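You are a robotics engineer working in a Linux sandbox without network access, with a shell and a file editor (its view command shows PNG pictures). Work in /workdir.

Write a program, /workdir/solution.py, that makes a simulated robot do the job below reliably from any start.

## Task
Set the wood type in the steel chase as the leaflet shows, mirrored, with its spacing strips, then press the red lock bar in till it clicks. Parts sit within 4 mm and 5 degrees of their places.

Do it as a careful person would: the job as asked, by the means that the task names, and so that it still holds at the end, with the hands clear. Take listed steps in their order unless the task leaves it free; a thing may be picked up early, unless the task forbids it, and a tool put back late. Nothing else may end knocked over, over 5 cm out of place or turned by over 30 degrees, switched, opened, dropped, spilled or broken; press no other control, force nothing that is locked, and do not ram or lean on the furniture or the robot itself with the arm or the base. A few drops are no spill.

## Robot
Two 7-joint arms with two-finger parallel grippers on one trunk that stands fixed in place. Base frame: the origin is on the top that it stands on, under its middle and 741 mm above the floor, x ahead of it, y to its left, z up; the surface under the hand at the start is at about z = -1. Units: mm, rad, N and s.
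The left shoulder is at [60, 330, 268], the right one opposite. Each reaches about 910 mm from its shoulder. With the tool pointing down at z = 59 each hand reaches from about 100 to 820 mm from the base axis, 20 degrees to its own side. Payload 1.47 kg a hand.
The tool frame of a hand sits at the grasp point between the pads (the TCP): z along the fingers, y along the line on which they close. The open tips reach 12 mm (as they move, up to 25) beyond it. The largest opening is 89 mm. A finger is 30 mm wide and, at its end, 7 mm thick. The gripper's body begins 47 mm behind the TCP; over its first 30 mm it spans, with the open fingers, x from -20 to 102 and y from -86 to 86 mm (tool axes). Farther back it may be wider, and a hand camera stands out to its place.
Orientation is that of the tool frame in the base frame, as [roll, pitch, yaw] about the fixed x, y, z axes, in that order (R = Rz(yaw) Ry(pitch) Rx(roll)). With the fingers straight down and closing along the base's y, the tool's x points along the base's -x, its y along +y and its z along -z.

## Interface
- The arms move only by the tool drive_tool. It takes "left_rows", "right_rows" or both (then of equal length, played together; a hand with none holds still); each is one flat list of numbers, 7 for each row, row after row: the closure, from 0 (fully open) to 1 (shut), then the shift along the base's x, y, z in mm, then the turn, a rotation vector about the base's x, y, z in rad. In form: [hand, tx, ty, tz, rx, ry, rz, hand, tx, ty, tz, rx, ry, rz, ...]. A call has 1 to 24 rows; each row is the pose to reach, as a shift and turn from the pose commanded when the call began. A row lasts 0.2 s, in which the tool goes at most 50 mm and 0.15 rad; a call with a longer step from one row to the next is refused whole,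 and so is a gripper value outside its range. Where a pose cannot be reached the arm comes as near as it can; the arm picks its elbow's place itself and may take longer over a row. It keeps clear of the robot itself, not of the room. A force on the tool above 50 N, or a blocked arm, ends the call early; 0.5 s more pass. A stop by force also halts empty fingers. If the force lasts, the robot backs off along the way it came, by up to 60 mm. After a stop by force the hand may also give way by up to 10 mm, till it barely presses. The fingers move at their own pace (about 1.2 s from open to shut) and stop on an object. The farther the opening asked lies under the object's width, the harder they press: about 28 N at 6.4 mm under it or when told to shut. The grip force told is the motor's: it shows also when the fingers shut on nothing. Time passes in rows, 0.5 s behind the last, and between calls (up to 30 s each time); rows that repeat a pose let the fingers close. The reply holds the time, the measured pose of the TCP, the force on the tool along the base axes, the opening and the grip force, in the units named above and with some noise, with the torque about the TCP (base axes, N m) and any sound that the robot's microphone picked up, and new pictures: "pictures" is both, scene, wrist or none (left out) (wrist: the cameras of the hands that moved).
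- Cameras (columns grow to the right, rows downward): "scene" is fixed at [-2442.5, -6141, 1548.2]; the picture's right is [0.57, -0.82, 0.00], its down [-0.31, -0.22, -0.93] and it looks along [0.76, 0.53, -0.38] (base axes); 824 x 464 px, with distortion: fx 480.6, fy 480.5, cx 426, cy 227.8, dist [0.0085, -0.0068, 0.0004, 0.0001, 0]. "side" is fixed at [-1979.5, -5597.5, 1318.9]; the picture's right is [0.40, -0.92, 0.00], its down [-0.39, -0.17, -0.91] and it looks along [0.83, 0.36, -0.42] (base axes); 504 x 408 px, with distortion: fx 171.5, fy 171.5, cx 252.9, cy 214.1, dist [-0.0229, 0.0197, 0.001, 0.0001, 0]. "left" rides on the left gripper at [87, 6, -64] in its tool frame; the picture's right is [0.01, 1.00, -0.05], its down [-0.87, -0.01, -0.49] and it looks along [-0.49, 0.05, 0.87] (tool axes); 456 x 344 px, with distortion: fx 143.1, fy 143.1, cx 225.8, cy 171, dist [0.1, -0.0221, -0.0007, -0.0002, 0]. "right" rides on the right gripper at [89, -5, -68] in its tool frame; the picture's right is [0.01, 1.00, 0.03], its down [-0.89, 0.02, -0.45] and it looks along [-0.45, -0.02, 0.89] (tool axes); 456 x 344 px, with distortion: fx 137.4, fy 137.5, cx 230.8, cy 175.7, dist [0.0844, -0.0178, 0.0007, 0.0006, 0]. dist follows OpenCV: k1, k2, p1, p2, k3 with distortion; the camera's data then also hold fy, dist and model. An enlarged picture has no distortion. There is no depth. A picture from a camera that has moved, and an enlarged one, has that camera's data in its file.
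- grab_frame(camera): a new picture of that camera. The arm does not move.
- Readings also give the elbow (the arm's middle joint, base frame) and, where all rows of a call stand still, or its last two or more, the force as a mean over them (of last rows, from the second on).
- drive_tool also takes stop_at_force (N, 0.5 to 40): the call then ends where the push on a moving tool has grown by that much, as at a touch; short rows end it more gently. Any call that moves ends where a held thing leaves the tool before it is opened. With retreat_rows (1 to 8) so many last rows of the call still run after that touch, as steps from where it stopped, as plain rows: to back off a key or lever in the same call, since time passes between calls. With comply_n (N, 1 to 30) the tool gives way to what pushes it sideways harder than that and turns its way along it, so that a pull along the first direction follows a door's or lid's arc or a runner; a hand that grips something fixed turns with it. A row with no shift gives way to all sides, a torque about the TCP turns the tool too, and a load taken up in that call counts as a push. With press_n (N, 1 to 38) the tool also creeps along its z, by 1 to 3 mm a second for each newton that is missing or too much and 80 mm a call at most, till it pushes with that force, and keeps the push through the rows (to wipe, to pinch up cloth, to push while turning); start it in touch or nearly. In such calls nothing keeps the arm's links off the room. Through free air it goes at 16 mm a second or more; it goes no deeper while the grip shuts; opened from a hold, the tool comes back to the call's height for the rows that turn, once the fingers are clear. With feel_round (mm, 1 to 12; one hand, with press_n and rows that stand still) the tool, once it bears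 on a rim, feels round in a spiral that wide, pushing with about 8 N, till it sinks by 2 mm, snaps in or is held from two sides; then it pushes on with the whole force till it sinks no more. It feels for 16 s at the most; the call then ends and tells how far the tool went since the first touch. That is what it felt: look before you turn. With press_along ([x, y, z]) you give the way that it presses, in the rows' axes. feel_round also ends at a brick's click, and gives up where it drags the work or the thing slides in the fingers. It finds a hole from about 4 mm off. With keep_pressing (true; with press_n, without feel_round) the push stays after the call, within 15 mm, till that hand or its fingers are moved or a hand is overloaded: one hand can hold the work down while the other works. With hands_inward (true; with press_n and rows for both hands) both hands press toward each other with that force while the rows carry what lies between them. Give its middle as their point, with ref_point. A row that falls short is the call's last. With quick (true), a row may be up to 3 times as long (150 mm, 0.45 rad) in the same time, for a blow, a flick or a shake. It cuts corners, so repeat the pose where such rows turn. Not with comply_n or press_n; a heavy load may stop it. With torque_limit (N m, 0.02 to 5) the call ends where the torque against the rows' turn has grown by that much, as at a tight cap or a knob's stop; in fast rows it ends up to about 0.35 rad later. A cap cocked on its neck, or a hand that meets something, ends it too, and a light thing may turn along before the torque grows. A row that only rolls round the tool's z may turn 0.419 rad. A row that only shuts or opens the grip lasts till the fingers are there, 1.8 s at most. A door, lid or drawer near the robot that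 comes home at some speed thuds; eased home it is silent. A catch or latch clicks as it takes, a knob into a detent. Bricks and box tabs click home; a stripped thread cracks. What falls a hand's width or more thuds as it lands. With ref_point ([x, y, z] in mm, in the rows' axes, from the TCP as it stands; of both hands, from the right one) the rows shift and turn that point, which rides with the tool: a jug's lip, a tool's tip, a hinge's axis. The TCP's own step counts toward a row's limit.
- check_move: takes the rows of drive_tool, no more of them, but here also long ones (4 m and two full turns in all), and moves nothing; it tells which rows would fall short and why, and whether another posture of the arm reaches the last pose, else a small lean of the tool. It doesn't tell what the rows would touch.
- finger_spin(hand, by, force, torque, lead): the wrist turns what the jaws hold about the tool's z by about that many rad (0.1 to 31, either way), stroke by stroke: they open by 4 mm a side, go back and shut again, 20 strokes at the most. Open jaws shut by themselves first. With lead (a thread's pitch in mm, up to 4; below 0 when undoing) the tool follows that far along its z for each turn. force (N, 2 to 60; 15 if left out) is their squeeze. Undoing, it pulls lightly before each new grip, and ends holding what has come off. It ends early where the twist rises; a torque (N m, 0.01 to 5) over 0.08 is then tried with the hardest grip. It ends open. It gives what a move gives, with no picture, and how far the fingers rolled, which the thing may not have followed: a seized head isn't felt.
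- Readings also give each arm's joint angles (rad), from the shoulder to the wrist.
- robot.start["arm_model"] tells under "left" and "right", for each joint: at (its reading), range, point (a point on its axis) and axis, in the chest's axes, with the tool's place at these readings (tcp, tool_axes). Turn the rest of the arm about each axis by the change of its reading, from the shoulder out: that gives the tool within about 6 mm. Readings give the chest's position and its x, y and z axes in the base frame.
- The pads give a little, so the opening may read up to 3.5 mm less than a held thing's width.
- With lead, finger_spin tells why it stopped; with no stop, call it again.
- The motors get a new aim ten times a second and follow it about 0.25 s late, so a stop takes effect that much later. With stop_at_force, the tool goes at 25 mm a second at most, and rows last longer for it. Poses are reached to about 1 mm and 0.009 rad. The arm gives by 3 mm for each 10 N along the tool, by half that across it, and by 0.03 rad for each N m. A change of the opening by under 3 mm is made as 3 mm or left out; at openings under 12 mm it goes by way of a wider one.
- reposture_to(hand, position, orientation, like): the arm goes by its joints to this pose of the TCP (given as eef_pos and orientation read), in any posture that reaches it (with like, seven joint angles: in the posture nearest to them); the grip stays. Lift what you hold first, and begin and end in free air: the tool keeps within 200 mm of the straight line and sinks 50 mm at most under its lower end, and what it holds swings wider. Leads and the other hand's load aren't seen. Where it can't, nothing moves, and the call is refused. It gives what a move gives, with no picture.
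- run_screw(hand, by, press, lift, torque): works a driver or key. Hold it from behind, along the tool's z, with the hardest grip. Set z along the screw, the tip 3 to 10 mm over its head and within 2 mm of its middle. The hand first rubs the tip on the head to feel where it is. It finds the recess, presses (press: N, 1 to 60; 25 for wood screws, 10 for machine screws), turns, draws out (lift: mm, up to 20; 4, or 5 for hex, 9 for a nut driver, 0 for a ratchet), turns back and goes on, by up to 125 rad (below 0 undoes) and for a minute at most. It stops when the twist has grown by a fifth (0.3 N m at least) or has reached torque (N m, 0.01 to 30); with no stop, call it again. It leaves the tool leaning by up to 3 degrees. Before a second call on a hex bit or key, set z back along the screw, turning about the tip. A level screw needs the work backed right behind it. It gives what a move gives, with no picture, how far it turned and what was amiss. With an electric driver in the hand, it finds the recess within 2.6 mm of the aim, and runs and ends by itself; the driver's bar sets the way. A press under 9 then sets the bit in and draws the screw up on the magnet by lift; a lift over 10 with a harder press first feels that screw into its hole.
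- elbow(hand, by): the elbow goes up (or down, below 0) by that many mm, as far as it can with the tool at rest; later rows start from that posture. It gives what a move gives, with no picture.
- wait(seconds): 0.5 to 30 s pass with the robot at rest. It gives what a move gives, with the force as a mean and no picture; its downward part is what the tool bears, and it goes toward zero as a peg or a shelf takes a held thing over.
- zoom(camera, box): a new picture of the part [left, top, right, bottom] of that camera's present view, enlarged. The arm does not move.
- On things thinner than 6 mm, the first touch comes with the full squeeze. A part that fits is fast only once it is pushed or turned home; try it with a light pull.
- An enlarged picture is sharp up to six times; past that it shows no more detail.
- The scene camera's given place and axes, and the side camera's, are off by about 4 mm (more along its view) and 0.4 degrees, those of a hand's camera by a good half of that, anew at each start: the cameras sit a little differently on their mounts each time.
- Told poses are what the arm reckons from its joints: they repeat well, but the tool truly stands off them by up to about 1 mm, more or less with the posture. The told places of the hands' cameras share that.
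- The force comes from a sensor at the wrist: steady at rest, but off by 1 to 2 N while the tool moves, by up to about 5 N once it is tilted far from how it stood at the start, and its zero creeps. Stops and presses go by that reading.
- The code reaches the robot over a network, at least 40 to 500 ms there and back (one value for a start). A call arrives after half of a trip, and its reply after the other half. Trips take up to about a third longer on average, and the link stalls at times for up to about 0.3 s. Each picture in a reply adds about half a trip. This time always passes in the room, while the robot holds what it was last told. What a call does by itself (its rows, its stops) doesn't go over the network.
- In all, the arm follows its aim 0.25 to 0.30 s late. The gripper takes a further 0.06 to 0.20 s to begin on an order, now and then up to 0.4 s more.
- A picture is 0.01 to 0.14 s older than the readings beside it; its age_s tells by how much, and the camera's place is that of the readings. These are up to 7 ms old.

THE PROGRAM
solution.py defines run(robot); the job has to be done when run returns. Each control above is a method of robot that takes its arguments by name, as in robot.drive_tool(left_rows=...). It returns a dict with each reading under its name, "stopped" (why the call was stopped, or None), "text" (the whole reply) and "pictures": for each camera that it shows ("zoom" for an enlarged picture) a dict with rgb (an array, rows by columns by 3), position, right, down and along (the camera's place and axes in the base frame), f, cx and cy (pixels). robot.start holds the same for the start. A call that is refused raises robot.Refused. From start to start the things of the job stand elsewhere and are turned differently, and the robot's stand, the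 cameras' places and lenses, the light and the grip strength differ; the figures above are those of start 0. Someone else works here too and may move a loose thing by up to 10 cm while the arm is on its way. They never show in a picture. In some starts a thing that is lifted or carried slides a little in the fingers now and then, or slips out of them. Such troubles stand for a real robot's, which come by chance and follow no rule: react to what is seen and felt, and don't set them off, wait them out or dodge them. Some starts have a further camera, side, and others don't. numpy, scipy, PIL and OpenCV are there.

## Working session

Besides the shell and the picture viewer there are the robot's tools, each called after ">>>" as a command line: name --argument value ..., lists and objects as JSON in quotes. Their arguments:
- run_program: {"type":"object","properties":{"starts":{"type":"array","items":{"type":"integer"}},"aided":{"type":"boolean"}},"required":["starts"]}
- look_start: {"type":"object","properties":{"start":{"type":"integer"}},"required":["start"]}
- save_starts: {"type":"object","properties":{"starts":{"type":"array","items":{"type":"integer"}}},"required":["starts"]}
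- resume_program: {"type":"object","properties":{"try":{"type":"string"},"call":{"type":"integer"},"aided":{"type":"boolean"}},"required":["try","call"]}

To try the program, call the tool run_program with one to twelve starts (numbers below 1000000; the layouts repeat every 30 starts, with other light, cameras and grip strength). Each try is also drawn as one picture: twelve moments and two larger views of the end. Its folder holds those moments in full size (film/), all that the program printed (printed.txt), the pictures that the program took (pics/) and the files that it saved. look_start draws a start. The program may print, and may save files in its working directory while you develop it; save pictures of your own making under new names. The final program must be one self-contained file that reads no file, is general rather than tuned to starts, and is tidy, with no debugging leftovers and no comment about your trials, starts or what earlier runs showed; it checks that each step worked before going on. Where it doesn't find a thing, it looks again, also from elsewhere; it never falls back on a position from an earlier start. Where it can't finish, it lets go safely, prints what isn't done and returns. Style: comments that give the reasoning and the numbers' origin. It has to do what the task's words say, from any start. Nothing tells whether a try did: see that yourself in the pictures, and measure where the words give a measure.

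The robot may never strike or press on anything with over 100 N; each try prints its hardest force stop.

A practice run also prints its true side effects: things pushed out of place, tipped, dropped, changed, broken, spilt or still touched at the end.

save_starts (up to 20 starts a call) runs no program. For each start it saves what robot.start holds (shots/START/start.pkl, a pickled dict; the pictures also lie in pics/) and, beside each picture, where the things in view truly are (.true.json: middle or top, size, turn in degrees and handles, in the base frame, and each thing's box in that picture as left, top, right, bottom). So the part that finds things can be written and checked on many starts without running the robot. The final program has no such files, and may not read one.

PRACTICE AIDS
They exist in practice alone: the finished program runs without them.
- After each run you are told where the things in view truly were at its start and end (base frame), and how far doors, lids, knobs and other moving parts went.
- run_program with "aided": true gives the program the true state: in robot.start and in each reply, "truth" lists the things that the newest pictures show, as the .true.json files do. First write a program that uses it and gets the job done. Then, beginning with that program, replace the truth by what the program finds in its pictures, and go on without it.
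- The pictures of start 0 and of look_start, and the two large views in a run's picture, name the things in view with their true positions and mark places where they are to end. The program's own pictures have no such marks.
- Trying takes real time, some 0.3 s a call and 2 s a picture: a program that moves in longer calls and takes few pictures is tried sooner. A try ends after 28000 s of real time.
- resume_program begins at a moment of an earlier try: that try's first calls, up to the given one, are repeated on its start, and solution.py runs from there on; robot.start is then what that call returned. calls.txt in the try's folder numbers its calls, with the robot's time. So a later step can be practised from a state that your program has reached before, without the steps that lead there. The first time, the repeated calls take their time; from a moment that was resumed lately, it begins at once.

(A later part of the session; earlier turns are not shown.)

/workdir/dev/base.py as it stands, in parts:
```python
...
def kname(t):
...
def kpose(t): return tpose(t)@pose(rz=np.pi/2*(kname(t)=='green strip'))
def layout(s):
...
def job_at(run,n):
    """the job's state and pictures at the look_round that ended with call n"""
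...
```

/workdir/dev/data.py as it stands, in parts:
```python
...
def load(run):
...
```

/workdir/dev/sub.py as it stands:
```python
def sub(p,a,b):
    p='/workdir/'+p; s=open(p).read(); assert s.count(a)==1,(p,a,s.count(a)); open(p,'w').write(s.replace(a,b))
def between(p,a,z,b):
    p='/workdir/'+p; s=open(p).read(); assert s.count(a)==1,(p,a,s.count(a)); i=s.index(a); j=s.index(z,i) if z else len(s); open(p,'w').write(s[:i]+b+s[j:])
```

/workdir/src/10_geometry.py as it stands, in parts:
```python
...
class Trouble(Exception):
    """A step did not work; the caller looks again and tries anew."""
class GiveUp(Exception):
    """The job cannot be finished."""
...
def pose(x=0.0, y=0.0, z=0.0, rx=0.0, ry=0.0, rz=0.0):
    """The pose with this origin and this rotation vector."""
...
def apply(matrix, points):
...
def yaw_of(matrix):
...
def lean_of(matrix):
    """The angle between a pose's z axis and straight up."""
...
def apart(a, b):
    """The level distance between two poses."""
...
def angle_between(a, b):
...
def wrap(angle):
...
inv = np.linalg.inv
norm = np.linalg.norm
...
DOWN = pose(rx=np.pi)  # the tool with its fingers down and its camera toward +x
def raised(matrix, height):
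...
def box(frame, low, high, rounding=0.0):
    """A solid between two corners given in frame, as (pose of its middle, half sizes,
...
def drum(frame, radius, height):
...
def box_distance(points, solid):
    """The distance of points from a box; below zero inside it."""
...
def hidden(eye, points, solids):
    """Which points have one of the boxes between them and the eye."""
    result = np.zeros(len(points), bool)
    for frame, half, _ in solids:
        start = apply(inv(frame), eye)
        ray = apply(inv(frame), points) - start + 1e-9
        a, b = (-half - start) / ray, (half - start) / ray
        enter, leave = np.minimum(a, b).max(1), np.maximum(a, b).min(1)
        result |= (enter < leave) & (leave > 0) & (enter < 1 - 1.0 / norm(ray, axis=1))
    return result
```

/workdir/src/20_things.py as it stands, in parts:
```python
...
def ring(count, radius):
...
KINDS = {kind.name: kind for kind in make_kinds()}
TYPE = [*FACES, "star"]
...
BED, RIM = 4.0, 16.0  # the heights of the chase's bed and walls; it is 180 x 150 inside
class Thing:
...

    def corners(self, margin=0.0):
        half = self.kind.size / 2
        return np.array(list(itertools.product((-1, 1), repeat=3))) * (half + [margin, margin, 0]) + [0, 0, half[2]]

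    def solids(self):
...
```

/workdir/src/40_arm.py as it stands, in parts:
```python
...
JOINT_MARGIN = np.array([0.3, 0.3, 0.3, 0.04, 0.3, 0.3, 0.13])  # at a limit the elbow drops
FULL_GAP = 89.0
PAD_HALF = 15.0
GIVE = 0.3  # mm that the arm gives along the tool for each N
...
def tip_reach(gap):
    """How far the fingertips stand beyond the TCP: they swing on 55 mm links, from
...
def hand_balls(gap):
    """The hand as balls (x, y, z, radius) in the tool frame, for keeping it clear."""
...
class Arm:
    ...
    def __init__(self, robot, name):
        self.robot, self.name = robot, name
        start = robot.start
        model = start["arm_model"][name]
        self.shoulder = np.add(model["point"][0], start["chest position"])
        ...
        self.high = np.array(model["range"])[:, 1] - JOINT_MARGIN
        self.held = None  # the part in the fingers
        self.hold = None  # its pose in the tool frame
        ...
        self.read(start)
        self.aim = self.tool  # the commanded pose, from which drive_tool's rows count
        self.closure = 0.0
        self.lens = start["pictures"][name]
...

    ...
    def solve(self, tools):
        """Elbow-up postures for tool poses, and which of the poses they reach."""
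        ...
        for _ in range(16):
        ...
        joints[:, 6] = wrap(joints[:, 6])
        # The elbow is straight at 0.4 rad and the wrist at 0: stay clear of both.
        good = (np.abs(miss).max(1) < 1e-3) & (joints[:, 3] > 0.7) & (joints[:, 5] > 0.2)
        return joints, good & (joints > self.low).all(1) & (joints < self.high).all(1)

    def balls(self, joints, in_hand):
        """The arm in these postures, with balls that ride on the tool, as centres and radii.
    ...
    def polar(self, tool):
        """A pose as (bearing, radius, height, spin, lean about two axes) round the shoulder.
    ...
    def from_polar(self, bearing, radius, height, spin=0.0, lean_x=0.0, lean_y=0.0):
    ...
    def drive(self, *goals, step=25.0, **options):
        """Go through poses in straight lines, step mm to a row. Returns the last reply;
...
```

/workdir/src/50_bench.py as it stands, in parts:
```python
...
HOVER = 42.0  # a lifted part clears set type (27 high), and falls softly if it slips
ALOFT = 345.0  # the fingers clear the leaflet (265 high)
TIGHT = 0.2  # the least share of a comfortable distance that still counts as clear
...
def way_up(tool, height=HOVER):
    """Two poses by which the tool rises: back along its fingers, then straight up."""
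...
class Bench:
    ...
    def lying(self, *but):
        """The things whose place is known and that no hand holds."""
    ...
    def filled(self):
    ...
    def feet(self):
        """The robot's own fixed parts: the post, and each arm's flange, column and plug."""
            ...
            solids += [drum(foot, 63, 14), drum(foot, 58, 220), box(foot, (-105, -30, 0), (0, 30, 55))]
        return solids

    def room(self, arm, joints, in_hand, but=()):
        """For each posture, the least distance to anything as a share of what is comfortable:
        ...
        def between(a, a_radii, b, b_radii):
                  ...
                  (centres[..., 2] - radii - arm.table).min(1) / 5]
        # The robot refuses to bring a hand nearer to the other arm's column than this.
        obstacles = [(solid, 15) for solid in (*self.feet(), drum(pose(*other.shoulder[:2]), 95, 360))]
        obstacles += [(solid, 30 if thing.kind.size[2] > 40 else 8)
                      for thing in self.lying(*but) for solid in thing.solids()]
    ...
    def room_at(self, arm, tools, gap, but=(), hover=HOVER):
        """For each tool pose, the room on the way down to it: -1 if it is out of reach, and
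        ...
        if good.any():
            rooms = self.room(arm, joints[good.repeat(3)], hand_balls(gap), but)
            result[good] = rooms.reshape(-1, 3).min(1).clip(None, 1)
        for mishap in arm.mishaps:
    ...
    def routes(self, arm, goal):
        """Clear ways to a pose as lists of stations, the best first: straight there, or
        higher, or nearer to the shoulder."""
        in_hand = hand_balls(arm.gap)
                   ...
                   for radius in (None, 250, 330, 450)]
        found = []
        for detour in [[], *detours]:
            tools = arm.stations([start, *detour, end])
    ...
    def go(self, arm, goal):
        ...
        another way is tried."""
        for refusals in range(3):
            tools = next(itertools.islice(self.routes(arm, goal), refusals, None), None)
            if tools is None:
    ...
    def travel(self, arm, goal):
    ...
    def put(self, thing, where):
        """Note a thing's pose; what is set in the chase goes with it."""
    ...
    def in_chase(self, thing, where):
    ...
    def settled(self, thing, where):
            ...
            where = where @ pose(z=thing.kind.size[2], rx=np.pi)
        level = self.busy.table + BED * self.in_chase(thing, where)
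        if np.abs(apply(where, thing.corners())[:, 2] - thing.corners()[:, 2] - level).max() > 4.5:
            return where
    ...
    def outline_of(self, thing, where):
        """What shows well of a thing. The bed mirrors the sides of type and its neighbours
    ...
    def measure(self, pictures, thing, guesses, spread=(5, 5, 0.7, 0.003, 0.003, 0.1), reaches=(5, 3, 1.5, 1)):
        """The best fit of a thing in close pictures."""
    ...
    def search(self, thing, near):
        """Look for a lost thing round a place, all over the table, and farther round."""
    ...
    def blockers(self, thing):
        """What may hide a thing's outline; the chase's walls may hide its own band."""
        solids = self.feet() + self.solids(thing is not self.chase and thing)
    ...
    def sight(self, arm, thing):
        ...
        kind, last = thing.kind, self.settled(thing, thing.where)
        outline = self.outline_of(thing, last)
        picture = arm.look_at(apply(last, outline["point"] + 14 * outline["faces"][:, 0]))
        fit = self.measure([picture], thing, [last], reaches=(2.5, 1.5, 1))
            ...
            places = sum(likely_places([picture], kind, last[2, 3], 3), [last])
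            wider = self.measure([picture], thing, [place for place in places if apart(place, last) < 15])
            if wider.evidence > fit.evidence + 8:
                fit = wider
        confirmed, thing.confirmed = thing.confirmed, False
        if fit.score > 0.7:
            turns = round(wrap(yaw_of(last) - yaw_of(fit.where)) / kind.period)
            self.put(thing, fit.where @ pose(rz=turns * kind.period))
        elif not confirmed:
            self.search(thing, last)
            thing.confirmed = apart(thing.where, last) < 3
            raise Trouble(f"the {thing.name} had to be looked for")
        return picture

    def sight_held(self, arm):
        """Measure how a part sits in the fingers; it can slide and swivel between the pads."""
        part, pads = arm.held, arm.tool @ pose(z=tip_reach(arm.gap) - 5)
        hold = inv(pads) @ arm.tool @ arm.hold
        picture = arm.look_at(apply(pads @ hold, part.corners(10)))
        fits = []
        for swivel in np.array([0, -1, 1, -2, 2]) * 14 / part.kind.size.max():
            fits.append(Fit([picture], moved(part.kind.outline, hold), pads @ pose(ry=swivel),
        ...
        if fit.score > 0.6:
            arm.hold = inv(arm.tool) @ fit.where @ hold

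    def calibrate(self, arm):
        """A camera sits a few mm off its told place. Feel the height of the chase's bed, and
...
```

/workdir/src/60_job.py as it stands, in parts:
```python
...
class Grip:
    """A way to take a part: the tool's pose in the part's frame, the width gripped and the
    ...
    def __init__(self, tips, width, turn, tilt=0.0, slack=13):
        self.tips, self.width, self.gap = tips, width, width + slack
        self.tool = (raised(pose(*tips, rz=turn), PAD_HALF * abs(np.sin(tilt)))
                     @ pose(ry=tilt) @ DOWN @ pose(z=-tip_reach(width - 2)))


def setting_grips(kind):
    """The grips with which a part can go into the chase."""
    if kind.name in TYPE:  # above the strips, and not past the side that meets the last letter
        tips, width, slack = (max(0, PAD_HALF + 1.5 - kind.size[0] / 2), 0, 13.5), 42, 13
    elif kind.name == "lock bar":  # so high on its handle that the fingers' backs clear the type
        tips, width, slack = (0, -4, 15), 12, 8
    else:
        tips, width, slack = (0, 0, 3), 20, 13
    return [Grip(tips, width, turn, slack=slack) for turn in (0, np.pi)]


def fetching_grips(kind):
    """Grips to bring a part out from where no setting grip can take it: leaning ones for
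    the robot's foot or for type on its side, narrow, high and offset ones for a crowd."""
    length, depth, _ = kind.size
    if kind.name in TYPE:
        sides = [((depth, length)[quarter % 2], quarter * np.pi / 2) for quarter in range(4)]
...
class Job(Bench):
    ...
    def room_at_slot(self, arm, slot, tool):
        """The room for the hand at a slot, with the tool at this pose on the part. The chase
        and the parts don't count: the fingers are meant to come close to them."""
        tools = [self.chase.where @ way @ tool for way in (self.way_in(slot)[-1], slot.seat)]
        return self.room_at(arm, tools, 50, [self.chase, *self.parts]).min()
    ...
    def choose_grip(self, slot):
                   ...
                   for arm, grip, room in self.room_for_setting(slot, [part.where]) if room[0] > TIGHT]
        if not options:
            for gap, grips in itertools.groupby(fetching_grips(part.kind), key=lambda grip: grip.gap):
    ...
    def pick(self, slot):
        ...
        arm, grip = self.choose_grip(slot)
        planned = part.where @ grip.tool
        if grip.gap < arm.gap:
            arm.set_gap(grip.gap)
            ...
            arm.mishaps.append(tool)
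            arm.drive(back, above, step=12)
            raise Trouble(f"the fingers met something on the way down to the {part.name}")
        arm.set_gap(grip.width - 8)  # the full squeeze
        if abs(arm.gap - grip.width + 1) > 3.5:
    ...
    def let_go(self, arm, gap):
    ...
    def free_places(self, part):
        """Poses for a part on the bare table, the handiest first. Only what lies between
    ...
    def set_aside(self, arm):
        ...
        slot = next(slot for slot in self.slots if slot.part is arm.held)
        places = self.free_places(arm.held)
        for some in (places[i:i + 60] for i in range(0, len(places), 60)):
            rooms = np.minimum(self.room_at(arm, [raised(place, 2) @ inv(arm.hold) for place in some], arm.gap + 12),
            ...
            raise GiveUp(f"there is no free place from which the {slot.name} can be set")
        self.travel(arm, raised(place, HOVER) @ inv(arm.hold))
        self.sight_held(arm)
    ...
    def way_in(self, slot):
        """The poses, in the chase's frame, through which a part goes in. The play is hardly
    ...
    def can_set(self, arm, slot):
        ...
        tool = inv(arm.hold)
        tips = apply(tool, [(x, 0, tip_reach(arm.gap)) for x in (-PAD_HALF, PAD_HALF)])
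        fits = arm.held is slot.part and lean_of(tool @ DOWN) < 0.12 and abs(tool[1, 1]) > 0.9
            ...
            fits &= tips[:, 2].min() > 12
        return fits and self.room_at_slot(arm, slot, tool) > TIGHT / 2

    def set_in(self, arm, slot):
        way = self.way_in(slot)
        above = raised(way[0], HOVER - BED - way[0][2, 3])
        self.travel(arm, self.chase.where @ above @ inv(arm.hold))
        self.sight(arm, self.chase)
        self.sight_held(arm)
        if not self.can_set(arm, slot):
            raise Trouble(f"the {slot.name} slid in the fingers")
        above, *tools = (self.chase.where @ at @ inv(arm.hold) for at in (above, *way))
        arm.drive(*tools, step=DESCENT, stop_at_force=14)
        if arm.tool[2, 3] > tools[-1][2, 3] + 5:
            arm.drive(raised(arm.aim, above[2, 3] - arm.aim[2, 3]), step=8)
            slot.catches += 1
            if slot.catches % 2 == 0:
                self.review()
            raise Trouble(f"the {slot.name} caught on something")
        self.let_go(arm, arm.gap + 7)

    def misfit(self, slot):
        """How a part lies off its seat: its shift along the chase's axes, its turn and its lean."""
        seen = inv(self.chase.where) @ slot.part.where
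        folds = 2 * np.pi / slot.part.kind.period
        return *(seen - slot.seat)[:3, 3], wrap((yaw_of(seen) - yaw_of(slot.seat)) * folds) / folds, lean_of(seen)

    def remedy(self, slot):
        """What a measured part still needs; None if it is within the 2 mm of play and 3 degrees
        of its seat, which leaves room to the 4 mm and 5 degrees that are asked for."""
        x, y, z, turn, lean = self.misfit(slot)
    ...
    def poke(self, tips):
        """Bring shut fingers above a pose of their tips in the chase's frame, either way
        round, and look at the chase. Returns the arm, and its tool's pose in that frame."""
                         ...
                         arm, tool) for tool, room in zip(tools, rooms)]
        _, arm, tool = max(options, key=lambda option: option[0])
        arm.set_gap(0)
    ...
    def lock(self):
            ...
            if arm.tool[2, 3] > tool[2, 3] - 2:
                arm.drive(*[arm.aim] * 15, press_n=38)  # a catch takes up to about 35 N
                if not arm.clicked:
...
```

View /workdir/view/a.png

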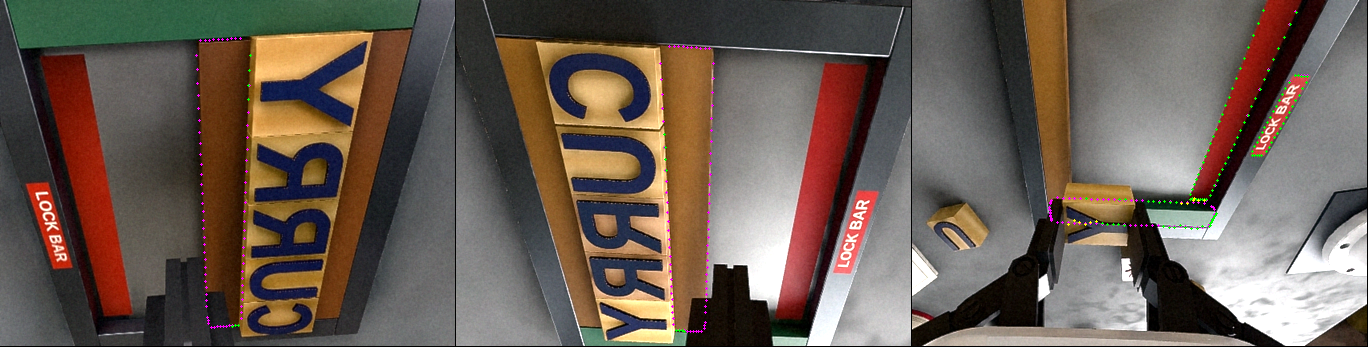

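```bash
cd /workdir && python - <<'EOF'
import sys; sys.path.insert(0,'dev')
from sub import *
B='src/50_bench.py'
sub('src/10_geometry.py','(enter < 1 - 1.0 / norm(ray, axis=1))','(enter < 1 - 2.0 / norm(ray, axis=1))')
sub(B,'''        # The robot refuses to bring a hand nearer to the other arm's column than this.
        obstacles = [(solid, 15) for solid in (*self.feet(), drum(pose(*other.shoulder[:2]), 95, 360))]
''','''        # The robot often refuses to bring a hand within 45 mm of the other arm's column.
        obstacles = [(solid, 15) for solid in self.feet()] + [(drum(pose(*other.shoulder[:2]), 62, 360), 45)]
''')
sub(B,'''        level = self.busy.table + BED * self.in_chase(thing, where)
''','''        level = self.chase.where[2, 3] + BED if self.in_chase(thing, where) else self.busy.table
''')
sub(B,'''        return solids

    def sight(self''','''        return [solid for solid in solids if solid[1][2] > BED]

    def sight(self''')
sub(B,'''        """What may hide a thing's outline; the chase's walls may hide its own band."""''','''        """What may hide a thing's outline: nothing flat, but the chase's walls its own band."""''')
sub(B,'''        outline = self.outline_of(thing, last)
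''','''        self.put(thing, last)
        outline = self.outline_of(thing, last)
''')
EOF
cd dev && cat > t18.py <<'EOF'
from base import *
for s in [*range(0,4),34,*range(5,30)]:
    T=layout(s); c=[t for t in T if kname(t)=='chase']
    if not c:
        for f in glob.glob(f'/workdir/runs/*_start{s}/round*.pkl')[:1]: T=pickle.load(open(f,'rb'))['truth']; c=[t for t in T if kname(t)=='chase']
    if not c: print(s,'?'); continue
    J=Job(types.SimpleNamespace(start=pickle.load(open(f'/workdir/shots/{s}/start.pkl','rb'))))
    for t in T:
        if kname(t) in('chase','leaflet','tin'): next(x for x in J.things if x.name==kname(t) and x.where is None).where=kpose(t)
    for b in J.arms:
        b.table=J.chase.where[2,3]; b.tool=b.aim=b.from_polar(b.side*1.9,380,ALOFT,b.side*np.pi/2); b.joints=b.solve(b.tool)[0][0]
    R=np.array([[J.room_at_slot(a,x,g.tool) for a in J.arms for g in setting_grips(KINDS[x.name])] for x in J.slots])
    k=R.max(1).argmin()
    if R.max(1).min()<.7 and k not in (0,1,7) or R.max(1).min()<.5: print(s,c[0]['centre'][:2],c[0]['yaw'],R.max(1).round(1),J.slots[k].name,R[k])
EOF
python t18.py; cd ..;  W=150 dev/lg 018_start6 | grep -B7 -A1 'TROUBLE set_in the C caught';  W=150 dev/lg 018_start6 | grep -A32 -m1 'pick W' 
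```

```text
14 [181.0, 37.0] -1.0 [-0.8  1.   1.   1.   1.   1.   1.   1.   0.3  1.   1.   1.   1.   1. ] green strip [-1.   -0.81 -0.81 -1.  ]
20 [262.0, 230.0] 19.0 [1.  0.8 0.5 1.  1.  1.  1.  1.  1.  1.  1.  1.  1.  1. ] Y [-1.   -1.    0.54  0.54]
21 [238.0, 219.0] -170.0 [1.  1.  1.  1.  1.  1.  1.  1.  1.  1.  1.  0.6 0.4 0. ] lock bar [-1. -1.  0.  0.]
[315 536] . drive l 5 [277.1 400. 74.4] F [0. -0.4 -0.2] gap 42.0 
[316 536] held C tips [2.76 0.12 14.24] axis [33.04 2.93] yaw 8 score 0.91 weak 0.83 seen 0.87 err [-0.75 0.01 0.08] 0.0deg tilt 0
[316 536] set_in left C
[319 540] sight l chase [232.24 79.04 -4.01] [0. 0. -1613.] score 1.00 weak 1.00 seen 0.34 err [1.24 0.03 0.99] -0.4deg tilt 0 
[320 540] held C tips [3.73 -0.87 13.45] axis [32.23 4.23] yaw 10 score 0.95 weak 0.91 seen 0.87 err [-0.12 0.59 -0.3 ] -0.2deg tilt 2
[321 545] . drive l 22 [259.7 0.6 48.2] F [0.5 -0.7 0.2] gap 42.0 stopped in row 19: the force
[322 546] . drive l 3 [258.6 0.8 71.2] F [0.1 -0.1 -0.2] gap 42.0 
[322 546] TROUBLE set_in the C caught on something
[322 546] set_in left C
[452 774] pick W
[452 774] grip right tilt 0.45 width 42.0 gap 55.0 [0 0 6]
[455 781] . drive r 2 [187.8 -320.2 71.1] F [0.5 0.6 0. ] gap 54.7 
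[456 781] sight r W [165.16 -315.53 -4.33] [1. -0. 2579.] score 0.96 weak 0.94 seen 1.00 err [-0.83 -0.53 0.17] -0.2deg tilt 0 
[456 781] TROUBLE pick the W lies otherwise than it seemed
[456 781] pick W
[456 781] grip right tilt 0.6 width 44.0 gap 57.0 [0 0 6]
[459 785] . drive r 2 [180.2 -292.3 71.5] F [0.8 0.5 -0.4] gap 58.0 
[460 785] sight r W [165.45 -315.99 -4.3 ] [-0. -0. 2586.] score 0.83 weak 0.64 seen 0.62 err [-0.55 -0.99 0.2 ] 0.2deg tilt 0 
[461 789] . drive r 21 [179. -295.4 46.5] F [0.6 0.7 -0.1] gap 58.0 
[461 789] TROUBLE pick the right arm fell short of a pose
[461 789] pick W
[461 789] grip right tilt 0.6 width 44.0 gap 57.0 [0 0 6]
[463 790] sight r W [165.36 -315.87 -4.41] [-0. -0. 2586.] score 0.85 weak 0.64 seen 0.63 err [-0.65 -0.88 0.09] 0.2deg tilt 0 
[464 794] . drive r 21 [178.1 -294.6 46.9] F [0.6 0.4 -0.3] gap 58.0 
[464 794] TROUBLE pick the right arm fell short of a pose
[464 794] pick W
[464 794] grip right tilt 0.6 width 44.0 gap 57.0 [0 0 6]
[466 795] sight r W [165.43 -315.77 -4.31] [-0. -0. 2585.] score 0.83 weak 0.57 seen 0.64 err [-0.57 -0.77 0.19] 0.1deg tilt 0 
[467 798] . drive r 21 [178.6 -294.6 46.5] F [0.4 0.7 -0.6] gap 58.0 
[467 798] TROUBLE pick the right arm fell short of a pose
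[467 798] pick W
[467 798] grip right tilt 0.6 width 44.0 gap 57.0 [0 0 6]
[469 800] sight r W [165.59 -315.79 -4.4 ] [-0. -0. 2587.] score 0.84 weak 0.57 seen 0.60 err [-0.41 -0.79 0.1 ] 0.2deg tilt 0 
[470 804] . drive r 21 [178.7 -294.8 46.4] F [0.5 0.5 0.2] gap 58.0 
[470 804] TROUBLE pick the right arm fell short of a pose
[470 804] pick W
[470 804] grip right tilt 0.6 width 42.0 gap 55.0 [0 0 6]
[471 805] . drive r 2 [178.8 -294.8 46.4] F [0.6 0.6 0.1] gap 54.7 
[474 808] sight r W [164.82 -315.15 -4.41] [1. 0. 2579.] score 0.92 weak 0.77 seen 0.84 err [-1.17 -0.15 0.09] -0.2deg tilt 0 
[475 813] . drive r 21 [176.4 -322.1 30. ] F [0.5 0.6 -0.3] gap 54.7 
[476 815] . drive r 2 [176.4 -322.2 30. ] F [0.5 0.6 0. ] gap 42.0 
[477 817] . drive r 5 [187.6 -329.7 71.6] F [0.4 0.4 -0.6] gap 42.0 
```

```bash
cd /workdir && W=170 dev/lg 018_start6 478 600 | grep -v '\. drive' | head -32; W=170 dev/lg 018_start6 | tail -14; for s in 2 3 8; do W=150 dev/lg 018_start$s | grep -A12 '\] lock' | grep 'heard\|force'; done; grep -h REVIEWED runs/018*/log.txt; cd dev; python - <<'EOF'
from base import *
for s in (14,21): print([(kname(t),t['centre'][:2],t['yaw']) for t in layout(s) if kname(t) in('chase','leaflet')])
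print([(s,*[(int(t['centre'][0]),int(t['centre'][1]),int(t['yaw'])) for t in layout(s) if kname(t)=='chase']) for s in [*range(0,4),34,*range(5,30)]])
EOF
```

```text
[478 817] held W tips [0.64 0.04 13.28] axis [485.84 0.59] yaw 4 score 0.82 weak 0.31 seen 0.82 err [-0.29 0.24 1.24] -0.2deg tilt 0
[478 817] set_aside right
[480 819] held W tips [1. 0.17 12.85] axis [501.69 -1.66] yaw 1 score 0.97 weak 0.92 seen 0.22 err [-0.65 0.22 1.66] 0.0deg tilt 5
[483 827] pick W
[483 827] grip right tilt 0.3 width 42.0 gap 55.0 [0 0 6]
[486 829] sight r W [198.94 -250.15 -4.43] [2. 0. 3133.] score 0.98 weak 0.96 seen 1.00 err [-0.04 -0.15 0.07] -0.5deg tilt 0 
[490 838] held W tips [0.18 0.13 10.51] axis [288.46 -0.82] yaw -5 score 0.84 weak 0.80 seen 0.86 err [-0.69 -0.24 0.1 ] 0.2deg tilt 0
[490 838] set_aside right
[492 841] held W tips [-0.25 0.21 10.48] axis [288.93 -1.35] yaw -2 score 0.92 weak 0.85 seen 0.82 err [0.75 -0.06 0.43] 0.4deg tilt 1
[495 849] pick W
[495 849] grip right tilt 0.0 width 42 gap 55 [0. 0. 13.5]
[498 854] sight r W [199.43 -149.01 -4.57] [1. 1. -786.] score 0.99 weak 0.99 seen 0.99 err [-0.56 -0.02 -0.07] -0.0deg tilt 0 
[502 863] held W tips [0.17 -0.18 15.05] axis [6.82 2.55] yaw 3 score 0.96 weak 0.95 seen 0.88 err [-0.88 -0.03 0.27] -0.1deg tilt 0
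[502 863] set_in right W
[504 865] sight r chase [231.65 79.24 -3.48] [-1. 1. -1611.] score 0.91 weak 0.00 seen 0.34 err [0.66 0.25 1.52] -0.3deg tilt 0 
[505 865] held W tips [-0.6 -0.14 13.98] axis [4.99 3.3 ] yaw 3 score 0.97 weak 0.85 seen 0.87 err [0.44 0.48 0.85] -0.1deg tilt 1
[509 874] sight r chase [231.39 79.51 -4.05] [-3. 0. -1611.] score 0.93 weak 0.93 seen 0.31 err [0.41 0.52 0.95] -0.3deg tilt 0 
[510 874] sight r W [200.22 14.01 -0.19] [1. 1. -1609.] score 1.00 weak 1.00 seen 1.00 err [0.22 -0. 0.31] -0.2deg tilt 0 MISFIT [0.69 -0.55 -0.29 0.12 0.19]
[510 874] review
[519 884] REVIEWED g-0.7-0.6 b-0.0-0.3 Y+0.4-0.8 R+0.4-0.7 R+0.6-0.6 U+0.8-0.6 C+1.8-0.3 b-0.1-0.3 s+0.5-0.9 K+0.4-0.6 E+0.6-0.6 E+0.6-0.4 W+0.6-0.6
[519 884] pick lock bar
[519 884] grip right tilt 0.0 width 12 gap 20 [0 -4 15]
[523 891] sight r lock bar [291.76 -356.46 -5.05] [1. -2. 800.] score 0.94 weak 0.83 seen 0.85 err [-0.25 -0.47 -0.55] -0.2deg tilt 0 
[527 900] held lock bar tips [-0.23 -4.17 15.21] axis [-40.44 -0.89] yaw 1 score 0.85 weak 0.69 seen 0.62 err [-0.62 -0.38 -0.62] -0.1deg tilt 0
[527 900] set_in right lock bar
[527 900] TROUBLE set_in the right arm has no clear way
[527 900] set_in right lock bar
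[527 900] TROUBLE set_in the right arm has no clear way
[527 900] set_in right lock bar
[527 900] TROUBLE set_in the right arm has no clear way
[527 900] set_aside right
[529 903] held lock bar tips [-0.02 -4.19 15.78] axis [-37.09 -1.4 ] yaw 5 score 0.82 weak 0.64 seen 0.60 err [-0.11 -0.47 -0.58] -0.4deg tilt 2
[545 937] . drive r 2 [164.8 73.5 43. ] F [-0.4 0.7 0.1] gap 18.3 
[546 939] . drive r 5 [164.2 74.7 85.3] F [0.2 0.5 -0.3] gap 18.3 
[547 939] sight r chase [230.84 79.47 -4. ] [-1. 5. -1611.] score 0.96 weak 0.00 seen 0.41 err [-0.12 0.45 1. ] -0.3deg tilt 0 
[548 939] sight r lock bar [167.61 69.66 -0.55] [-0. -0. -1609.] score 0.75 weak 0.50 seen 0.64 err [-1.39 -1.33 -1.05] -0.2deg tilt 0 MISFIT [2.35 -1.8 -0.78 0.13 0.27]
[548 939] lock
[549 941] . drive r 2 [164.3 74.6 84.9] F [0.3 0.7 -0.3] gap 0.0 
[551 942] sight r chase [231.01 79.64 -3.85] [2. 3. -1612.] score 0.97 weak 0.52 seen 0.60 err [0.01 0.62 1.15] -0.4deg tilt 0 
[552 946] . drive r 16 [164.2 69.7 51.6] F [0.3 0. -0.2] gap 0.0 
[553 950] . drive r 19 [164.5 70.1 45.6] F [0.2 0.3 -0.2] gap 0.0 stopped in row 15: the force
[554 954] . drive r 15 [164.1 70.5 44.6] F [-5. -17.8 38.7] gap 0.0 heard: snap
[555 956] . drive r 7 [163.2 69.5 83.3] F [0.3 0. -0.2] gap 0.0 
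[555 956] stand_down
[555 956] park right
[558 963] real 951 cpu 48
[507 1033] . drive r 19 [221.3 64.6 41.8] F [-0.8 0.3 0.5] gap 0.0 stopped in row 15: the force
[508 1037] . drive r 15 [221.3 65.1 40.4] F [-7.7 -17.6 38.9] gap 0.0 heard: snap
[418 821] . drive r 19 [243.2 21.5 41.4] F [0. -0.9 -0.2] gap 0.0 stopped in row 13: the force
[419 825] . drive r 15 [243.3 22.1 39.8] F [-8. -17. 37.5] gap 0.0 heard: snap
[523 1038] . drive r 19 [255.7 69.4 42.7] F [0.7 0.5 1.3] gap 0.0 stopped in row 13: the force
[524 1042] . drive r 15 [255.8 69.6 41.5] F [-7.4 -16.2 38. ] gap 0.0 heard: snap
[470   952]  REVIEWED g-0.2-0.9 b+0.4-0.3 Y+0.6-0.7 R+0.5-0.6 R+0.5-0.6 U+0.5-0.7 C+0.5-0.6 b+0.6-0.4 s+0.7-0.8 K+0.6-0.6 E+0.8-0.6 E+0.8-0.5 W+1.8-0.7
[365   712]  REVIEWED g-0.4+0.4 b+0.0+0.1 Y+0.2+0.0 R+0.3+0.0 R+0.2-0.1 U+0.6-0.3 C+1.5-0.2 b+0.0+0.3 s-0.0-0.1 K+0.0-0.2 E+0.3-0.9 E+0.4-0.0 W+0.6-0.5
[519   884]  REVIEWED g-0.7-0.6 b-0.0-0.3 Y+0.4-0.8 R+0.4-0.7 R+0.6-0.6 U+0.8-0.6 C+1.8-0.3 b-0.1-0.3 s+0.5-0.9 K+0.4-0.6 E+0.6-0.6 E+0.6-0.4 W+0.6-0.6
[471   926]  REVIEWED g-0.6-0.1 b-0.3-0.1 Y+0.3-0.4 R+0.4-0.2 R+0.4-0.0 U+0.6-0.1 C+1.3+0.1 b+0.3-0.1 s+0.3-0.6 K+0.4-0.2 E+0.6-0.3 E+0.7-0.4 W+1.3-0.2
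[('chase', [181.0, 37.0], -1.0), ('leaflet', [573.0, 97.0], -89.0)]
[('chase', [238.0, 219.0], -170.0)]
[(0, (280, -153, -176)), (1, (258, -138, -16)), (2, (288, 72, -92)), (3, (241, -45, 171)), (34, (235, -128, -178)), (5, (273, 139, 86)), (6, (231, 79, -92)), (7, (308, 168, -104)), (8, (321, 85, -84)), (9, (297, 137, -94)), (10, (278, 149, -93)), (11, (288, 23, -96)), (12, (274, -132, -70)), (13, (298, 235, -84)), (14, (181, 37, -1)), (15, (337, -155, -47)), (16, (282, -99, -107)), (17, (309, 5, 168)), (18, (352, 122, -92)), (19, (238, -144, -102)), (20, (262, 230, 19)), (21, (238, 219, -170)), (22, (231, -188, -83)), (23, (350, -210, 6)), (24, (353, -135, -95)), (25, (351, -194, 79)), (26, (336, -127, -94)), (27, (372, 75, 88)), (28, (331, 104, -102)), (29, (352, -53, -13))]
```

```bash
cd /workdir/dev && cat >> base.py <<'EOF'
def why(J,arm,joints,in_hand,but=()):
    centres, radii = arm.balls(joints, in_hand); other=J.arms[arm is J.arms[0]]
    oc,orr=other.balls(other.joints[None], hand_balls(other.gap)[:7]); out=[]
    d=norm(centres[:,:,None]-oc[:,None],axis=-1)-radii[:,None]-orr; out.append((d.min()/30,'other',np.unravel_index(d.argmin(),d.shape)))
    d=norm(centres[:,10:,None]-centres[:,None,:5],axis=-1)-radii[10:,None]-radii[:5]; out.append((d.min()/15,'self',np.unravel_index(d.argmin(),d.shape)))
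    ob=[(s,15,f'foot{i}') for i,s in enumerate(J.feet())]+[(drum(pose(*other.shoulder[:2]),62,360),45,'column')]+[(s,30 if t.kind.size[2]>40 else 8,t.name) for t in J.lying(*but) for s in t.solids()]
    for s,c,n in ob:
        d=box_distance(centres[:,5:],s)-radii[5:]; i=np.unravel_index(d.argmin(),d.shape); out.append((d.min()/c,n,(i[0],i[1]+5)))
    return [(round(float(a),2),b,tuple(map(int,c))) for a,b,c in sorted(out,key=lambda o:o[0])[:3]]
def empty_job(chase,s=21):
    J=Job(types.SimpleNamespace(start=pickle.load(open(f'/workdir/shots/{s}/start.pkl','rb')))); J.chase.where=chase; J.busy=J.arms[0]
    for b in J.arms:
        b.table=chase[2,3]; b.tool=b.aim=b.from_polar(b.side*1.9,380,ALOFT,b.side*np.pi/2); b.joints=b.solve(b.tool)[0][0]
    return J
EOF
python - <<'EOF'
from base import *
J=empty_job(pose(238,219,-5,rz=np.radians(-170)));x=J.slots[-1]
for a in J.arms:
  for g in setting_grips(KINDS[x.name]):
    q,ok=a.solve(J.chase.where@x.seat@g.tool); print(a.name,ok,q,why(J,a,q,hand_balls(50),[J.chase]))
J,_,_=job_at('018_start6',519);x=J.slots[-1];a=J.arms[1];x.part=J.parts[-1];a.held=x.part
for g in setting_grips(KINDS[x.name]):
    load=a.held.balls(); ih=np.vstack([hand_balls(12),np.c_[apply(inv(g.tool),load[:,:3]),load[:,3]]])
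    q,ok=a.solve(J.chase.where@raised(J.way_in(x)[0],3)@g.tool); print(ok,q,why(J,a,q,ih))
a=J.arms[0]
for z in (30,80):
  for r in (150,170,180,190,200): 
    q,ok=a.solve(a.from_polar(0,r,z)); print(z,r,ok,q,why(J,a,q,hand_balls(50),J.things)[:1])
EOF
```

```text
left [False] [[-0.3  -0.9   0.    3.32  0.    0.72  2.67]] [(0.48, 'foot5', (0, 9)), (4.61, 'self', (0, 6, 0)), (5.06, 'foot4', (0, 52))]
left [False] [[-0.3  -0.9   0.    3.32 -0.    0.72 -0.48]] [(0.48, 'foot5', (0, 9)), (4.61, 'self', (0, 6, 0)), (5.06, 'foot4', (0, 22))]
right [ True] [[ 1.32  0.77  0.    1.49  0.    0.88 -2.  ]] [(0.16, 'column', (0, 10)), (0.31, 'other', (0, 16, 2)), (0.74, 'foot5', (0, 10))]
right [ True] [[ 1.32  0.77  0.    1.49 -0.    0.88  1.15]] [(0.31, 'other', (0, 16, 2)), (0.98, 'column', (0, 12)), (2.88, 'foot3', (0, 6))]
[False] [[ 1.33  0.12  0.    2.38 -0.02  0.7   2.95]] [(1.44, 'star', (0, 60)), (1.68, 'K', (0, 64)), (1.89, 'E', (0, 68))]
[ True] [[ 1.33  0.12  0.    2.38 -0.02  0.7  -0.19]] [(1.44, 'star', (0, 60)), (1.68, 'K', (0, 64)), (1.89, 'E', (0, 68))]
30 150 [False] [[ 0.   -1.01  0.    3.38 -0.    0.77  0.  ]] [(-0.4, 'foot5', (0, 9))]
30 170 [False] [[ 0.   -0.75  0.    3.3  -0.    0.59  0.  ]] [(0.15, 'foot5', (0, 9))]
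30 180 [False] [[-0.   -0.66  0.    3.26 -0.    0.53  0.  ]] [(0.54, 'foot5', (0, 9))]
30 190 [False] [[-0.   -0.58  0.    3.23 -0.    0.49  0.  ]] [(0.98, 'foot5', (0, 9))]
30 200 [False] [[ 0.   -0.51  0.    3.19 -0.    0.46  0.  ]] [(1.47, 'foot5', (0, 9))]
80 150 [False] [[ 0.   -1.32  0.    3.3  -0.    1.17  0.  ]] [(1.87, 'foot5', (0, 13))]
80 170 [False] [[ 0.   -1.08  0.    3.24 -0.    0.98  0.  ]] [(3.18, 'foot5', (0, 9))]
80 180 [False] [[-0.   -0.98  0.    3.21 -0.    0.92  0.  ]] [(3.42, 'foot5', (0, 9))]
80 190 [False] [[ 0.   -0.89  0.    3.18 -0.    0.86  0.  ]] [(3.71, 'foot5', (0, 9))]
80 200 [False] [[ 0.   -0.82  0.    3.15 -0.    0.81  0.  ]] [(4.04, 'foot5', (0, 9))]
```

```bash
cd /workdir && python - <<'EOF'
import sys; sys.path.insert(0,'dev')
from sub import *
A='src/40_arm.py';B='src/50_bench.py';J='src/60_job.py'
sub(A,'''FULL_GAP = 89.0
''','''JOINT_COMFORT = np.array([0.4, 0.2, 0.4, 0.15, 0.4, 0.4, 0.5])  # to spare for corrections
FULL_GAP = 89.0
''')
sub(A,'''                self.aim = self.tool
                raise Trouble(f"the {self.name} arm fell short''','''                self.mishaps += [self.aim] * 4
                self.aim = self.tool
                raise Trouble(f"the {self.name} arm fell short''')
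sub(A,'''        self.held = None  # the part''','''        self.low[[3, 5]] = 0.7, 0.2  # the elbow is straight at 0.4 rad and the wrist at 0
        self.held = None  # the part''')
sub(A,'''        # The elbow is straight at 0.4 rad and the wrist at 0: stay clear of both.
        good = (np.abs(miss).max(1) < 1e-3) & (joints[:, 3] > 0.7) & (joints[:, 5] > 0.2)
        return joints, good & (joints > self.low).all(1) & (joints < self.high).all(1)
''','''        return joints, (np.abs(miss).max(1) < 1e-3) & (self.ease(joints) > 0)

    def ease(self, joints):
        """How far postures are from the nearest joint limit, as a share of what is comfortable."""
        return (np.minimum(joints - self.low, self.high - joints) / JOINT_COMFORT).min(1)
''')
sub(A,'[0.4, 0.2, 0.4, 0.15, 0.4, 0.4, 0.5]','[0.4, 0.2, 0.4, 0.15, 0.4, 0.15, 0.5]')
sub(B,'''            rooms = self.room(arm, joints[good.repeat(3)], hand_balls(gap), but)
''','''            joints = joints[good.repeat(3)]
            rooms = np.minimum(self.room(arm, joints, hand_balls(gap), but), arm.ease(joints))
''')
sub(B,'''        higher, or nearer to the shoulder."""''','''        higher, or along another circle round the shoulder, or round a corner near an end."""''')
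sub(B,'''        found = []
        for detour in''','''        detours += [[arm.polar(pose(*shift) @ at)] for at in (arm.aim, goal) for shift in ring(8, 110)]
        found = []
        for detour in''')
sub(B,'''        for refusals in range(3):
''','''        if apply(arm.aim, (0, 0, tip_reach(arm.gap)))[2] < arm.table + 35:  # left low by some trouble
            arm.drive(*way_up(arm.aim), step=8)
        for refusals in range(3):
''')
sub(B,'''            wider = self.measure([picture], thing, [place for place in places if apart(place, last) < 15])
''','''            near = (max(15, kind.size[0] / 2), 15)  # a strip that has moved lengthwise still half fits
            wider = self.measure([picture], thing, [at for at in places if all(np.abs(inv(last) @ at)[:2, 3] < near)])
''')
between(B,'''        confirmed, thing.confirmed = thing.confirmed, False
''','''    def sight_held''','''        if fit.score > 0.7:
            turns = round(wrap(yaw_of(last) - yaw_of(fit.where)) / kind.period)
            self.put(thing, fit.where @ pose(rz=turns * kind.period))
        elif not thing.is_confirmed():
            self.search_again(thing)
        return picture

    def search_again(self, thing):
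        """Search for a thing that one view didn't show. If it is there after all, that view
        was at fault, and the next like it is not to hold the work up."""
        last = thing.where
        self.search(thing, last)
        thing.confirmed = apart(thing.where, last) < 3
        raise Trouble(f"the {thing.name} had to be looked for")

''')
sub(B,'''        """Measure how a part sits in the fingers; it can slide and swivel between the pads."""''','''        """Measure how a part sits in the fingers; it can slide and swivel between the pads.
        True if it shows there; of a strip, the end has to show as well as the sides."""''')
sub(B,'''            arm.hold = inv(arm.tool) @ fit.where @ hold
''','''            arm.hold = inv(arm.tool) @ fit.where @ hold
        return fit.score > 0.6 and (fit.weakest > 0.3 or not part.name.endswith("strip"))
''')
sub('src/20_things.py','''    def corners(self, margin=0.0):''','''    def is_confirmed(self):
        """A confirmation counts once."""
        confirmed, self.confirmed = self.confirmed, False
        return confirmed

    def corners(self, margin=0.0):''')
sub(J,'''        arm.drive(back, above, step=12)
        self.sight_held(arm)
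''','''        if not self.sight_held(arm) and not (trusted or part.is_confirmed()):
            arm.held = None
            self.let_go(arm, grip.gap)
            self.search_again(part)
        arm.drive(back, above, step=12)
''')
sub(J,'''        planned = part.where @ grip.tool
''','''        planned, trusted = part.where @ grip.tool, part.confirmed
''')
between(J,'''def setting_grips(kind):''','''def fetching_grips''','''def setting_grips(kind):
    """The grips with which a part can go into the chase. Those that lean, or are off the
    middle, are for a chase that stands close to the robot."""
    if kind.name in TYPE:  # above the strips, and not past the side that meets the last letter
        places, y, z, width, slack = [max(0, PAD_HALF + 1.5 - kind.size[0] / 2)], 0, 13.5, 42, 13
    elif kind.name == "lock bar":  # so high on its handle that the fingers' backs clear the type
        places, y, z, width, slack = [0], -4, 15, 12, 8
    else:
        places, y, z, width, slack = [0, -45, 45], 0, 3, 20, 13
    for way, turn in ((1, 0), (-1, np.pi)):
        yield from (Grip((x, y, z), width, turn, 0, slack) for x in places)
        # A leaning pad grips with its lower corner, which is 9 mm off its middle.
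        yield from (Grip((-9 * s * way, y, min(z, 13.5)), width, turn, 0.5 * s, slack) for s in (-1, 1))


''')
sub(J,'''        self.tips, self.width, self.gap = tips, width, width + slack
''','''        self.tips, self.width, self.gap = tips, width, width + slack
        self.awkwardness = 1.2 * abs(tilt) + abs(tips[0]) / 100
''')
between(J,'''        tools = [self.chase.where @ way @ tool for way in (self.way_in''','''        if not options:''','''        way = self.way_in(slot)
        tools = [self.chase.where @ at @ tool for at in (raised(way[0], -26), way[-1])]
        return self.room_at(arm, tools, KINDS[slot.name].size[1] + 7, [self.chase, *self.parts]).min()

    def setters(self, slot):
        """The best arms and grips for putting a part into its slot, each with a cost."""
        options = [(self.room_at_slot(arm, slot, grip.tool), arm, grip)
                   for arm in self.arms for grip in setting_grips(KINDS[slot.name])]
        options = [(grip.awkwardness - room, arm, grip) for room, arm, grip in options if room > TIGHT]
        least = min((cost for cost, *_ in options), default=0)
        return [option for option in options if option[0] < least + 0.4]

    def room_for_taking(self, arm, slot, grip, places):
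        """On the lock bar's handle the fingers just fit beside the set type."""
        but = [slot.part, *(other.part for other in self.filled() if slot.name == "lock bar")]
        return self.room_at(arm, [place @ grip.tool for place in places], grip.gap, but)

    def choose_grip(self, slot):
        """An arm and a grip that can also set the part, or else ones that can fetch it."""
        part, options = slot.part, []
        for cost, arm, grip in self.setters(slot):
            room = self.room_for_taking(arm, slot, grip, [part.where])[0]
            if room > TIGHT:
                cost += apart(part.where, pose(*arm.shoulder)) / 2000 + 0.2 * (arm is not self.busy)
                options.append((cost - room, arm, grip))
''')
between(J,'''        places = self.free_places(arm.held)
''','''        self.travel(arm, raised(place, HOVER)''','''        places, setters = self.free_places(arm.held), self.setters(slot)
        place, best = None, 0
        for some in (places[i:i + 60] for i in range(0, min(len(places), 1500), 60)):
            here = self.room_at(arm, [raised(at, 2) @ inv(arm.hold) for at in some], arm.gap + 12)
            then = np.max([np.full(len(some), 0.01)]
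                          + [self.room_for_taking(other, slot, grip, some) for _, other, grip in setters], 0)
            rooms = np.minimum(here, then).clip(None, 0.55) * (here > TIGHT)
            if rooms.max() > best:
                place, best = some[rooms.argmax()], rooms.max()
            if best > 0.5:
                break
        if place is None:
            raise GiveUp(f"there is no free place for the {slot.name}")
''')
between(J,'''        tips = apply(tool, [(x, 0, tip_reach(arm.gap))''','''        return fits and''','''        pad = apply(tool, [(x, 0, tip_reach(arm.gap) - back) for x in range(-15, 16, 5) for back in (0, 4, 8)])
        fits = arm.held is slot.part and lean_of(tool @ DOWN) < 0.65 and abs(tool[1, 1]) > 0.9
        if slot.name in TYPE:
            fits &= pad[:, 2].min() > 11 and all(pad[pad[:, 2] < 22, 0] > -slot.part.kind.size[0] / 2 - 1)
        elif slot.name == "lock bar":
            fits &= pad[:, 2].min() > 10
''')
sub(J,'HOVER - BED - way[0][2, 3]','HOVER - way[0][2, 3]')
between(J,'''        """Bring shut fingers above a pose''','''        _, arm, tool = max(options''','''        """Bring shut fingers above a pose of their tips in the chase's frame, and look at the
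        chase. Where room is short the hand leans, but never toward that pose's y, which is
        the way it pushes. Returns the arm, and its tool's pose in the chase's frame."""
        tools = [tips @ pose(0, 0, 7 * np.sin(back), back, side) @ pose(-PAD_HALF * np.sign(side), 0, tip_reach(0))
                 @ pose(rz=turn) @ DOWN for back in (0, 0.4) for side in (0, -0.45, 0.45) for turn in (0, np.pi)]
        options = []
        for arm in self.arms:
            rooms = self.room_at(arm, self.chase.where @ tools, 0, [self.chase, *self.parts])
            options += [(min(2 * room, 1) + 0.2 * (arm is self.busy) - lean_of(tool @ DOWN)
                         - 0.03 * angle_between(arm.aim, self.chase.where @ tool), arm, tool)
                        for tool, room in zip(tools, rooms)]
''')
sub(J,'press_n=38)','press_n=38, press_along=[0, 0, -1])')
EOF
cd dev && cat > t19.py <<'EOF'
from base import *
import time
rng=np.random.default_rng(int(sys.argv[1]))
C=[pose(181,37,-5,rz=-.017),pose(238,219,-5,rz=np.radians(-170)),pose(262,230,-5,rz=np.radians(19)),pose(231,-188,-5,rz=np.radians(-83))]
while len(C)<int(sys.argv[2]):
    c=pose(rng.uniform(170,280),rng.uniform(-250,250),-5,rz=rng.integers(4)*np.pi/2+rng.normal()*.3); s=box(c,(-106,-91,0),(106,91,16))
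    if box_distance([[60,330,0],[60,-330,0],[0,0,0]],s).min()>68: C.append(c)
for c in C:
    J=empty_job(c); t=time.time()
    R=[-min([o[0] for o in J.setters(x)],default=9) for x in J.slots]
    P=[]
    J.travel=lambda arm,goal:None; J.sight=lambda *a:None
    for a in J.arms: a.set_gap=lambda g:None
    for tips,d in ((pose(-39,0,10,rz=np.pi/2),24),(pose(10,24,10),24),(pose(10,-38,10),24),(pose(10,-66,25),0)):
        a,tool=J.poke(tips); P.append(J.room_at(a,[c@tool,c@tips@pose(y=d)@inv(tips)@tool],0,[J.chase]).min())
    if min(R)<.6 or min(P)<.4: print(c[:2,3].round(),round(np.degrees(yaw_of(c))),' '.join(f'{x.name[:2]}:{r:.1f}' for x,r in zip(J.slots,R) if r<.6),'| poke',np.array(P))
print(time.time()-t)
EOF
python t19.py 0 70
```

```text
[181.  37.] -1 gr:0.6 st:0.5 | poke [-0.01  1.    1.    1.  ]
[238. 219.] -170 E:0.4 W:0.2 lo:0.3 | poke [0.42 1.   0.67 1.  ]
[262. 230.] 19 Y:0.5 | poke [0.71 1.   0.47 1.  ]
[184.  85.] -164 C:0.3 | poke [1.   0.42 1.   1.  ]
[262. 144.] 90  | poke [1.   0.28 1.   1.  ]
[239. 214.] 79 U:0.3 C:-9.0 | poke [1.   0.8  0.04 1.  ]
[279. 224.] 1  | poke [1.   0.32 0.55 0.87]
[183. 115.] 167 C:0.4 | poke [1.   0.86 1.   1.  ]
[258. 212.] 87 C:-0.3 | poke [0.67 1.   0.39 1.  ]
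[ 249. -242.] 3 st:0.6 | poke [0.82 1.   0.74 0.61]
[186.  85.] 11  | poke [0.96 0.26 1.   1.  ]
[171. 136.] 158 C:0.3 W:0.3 | poke [0.75 1.   0.85 1.  ]
[191.  39.] -77 lo:-9.0 | poke [0.82 1.   1.   0.65]
[224. 244.] 150 U:0.3 C:-0.2 br:0.6 E:0.3 E:0.3 W:0.0 | poke [1.   1.   0.51 0.58]
[ 230. -194.] -90 W:0.6 lo:0.5 | poke [1.   1.   1.   0.52]
0.5155124664306641
```

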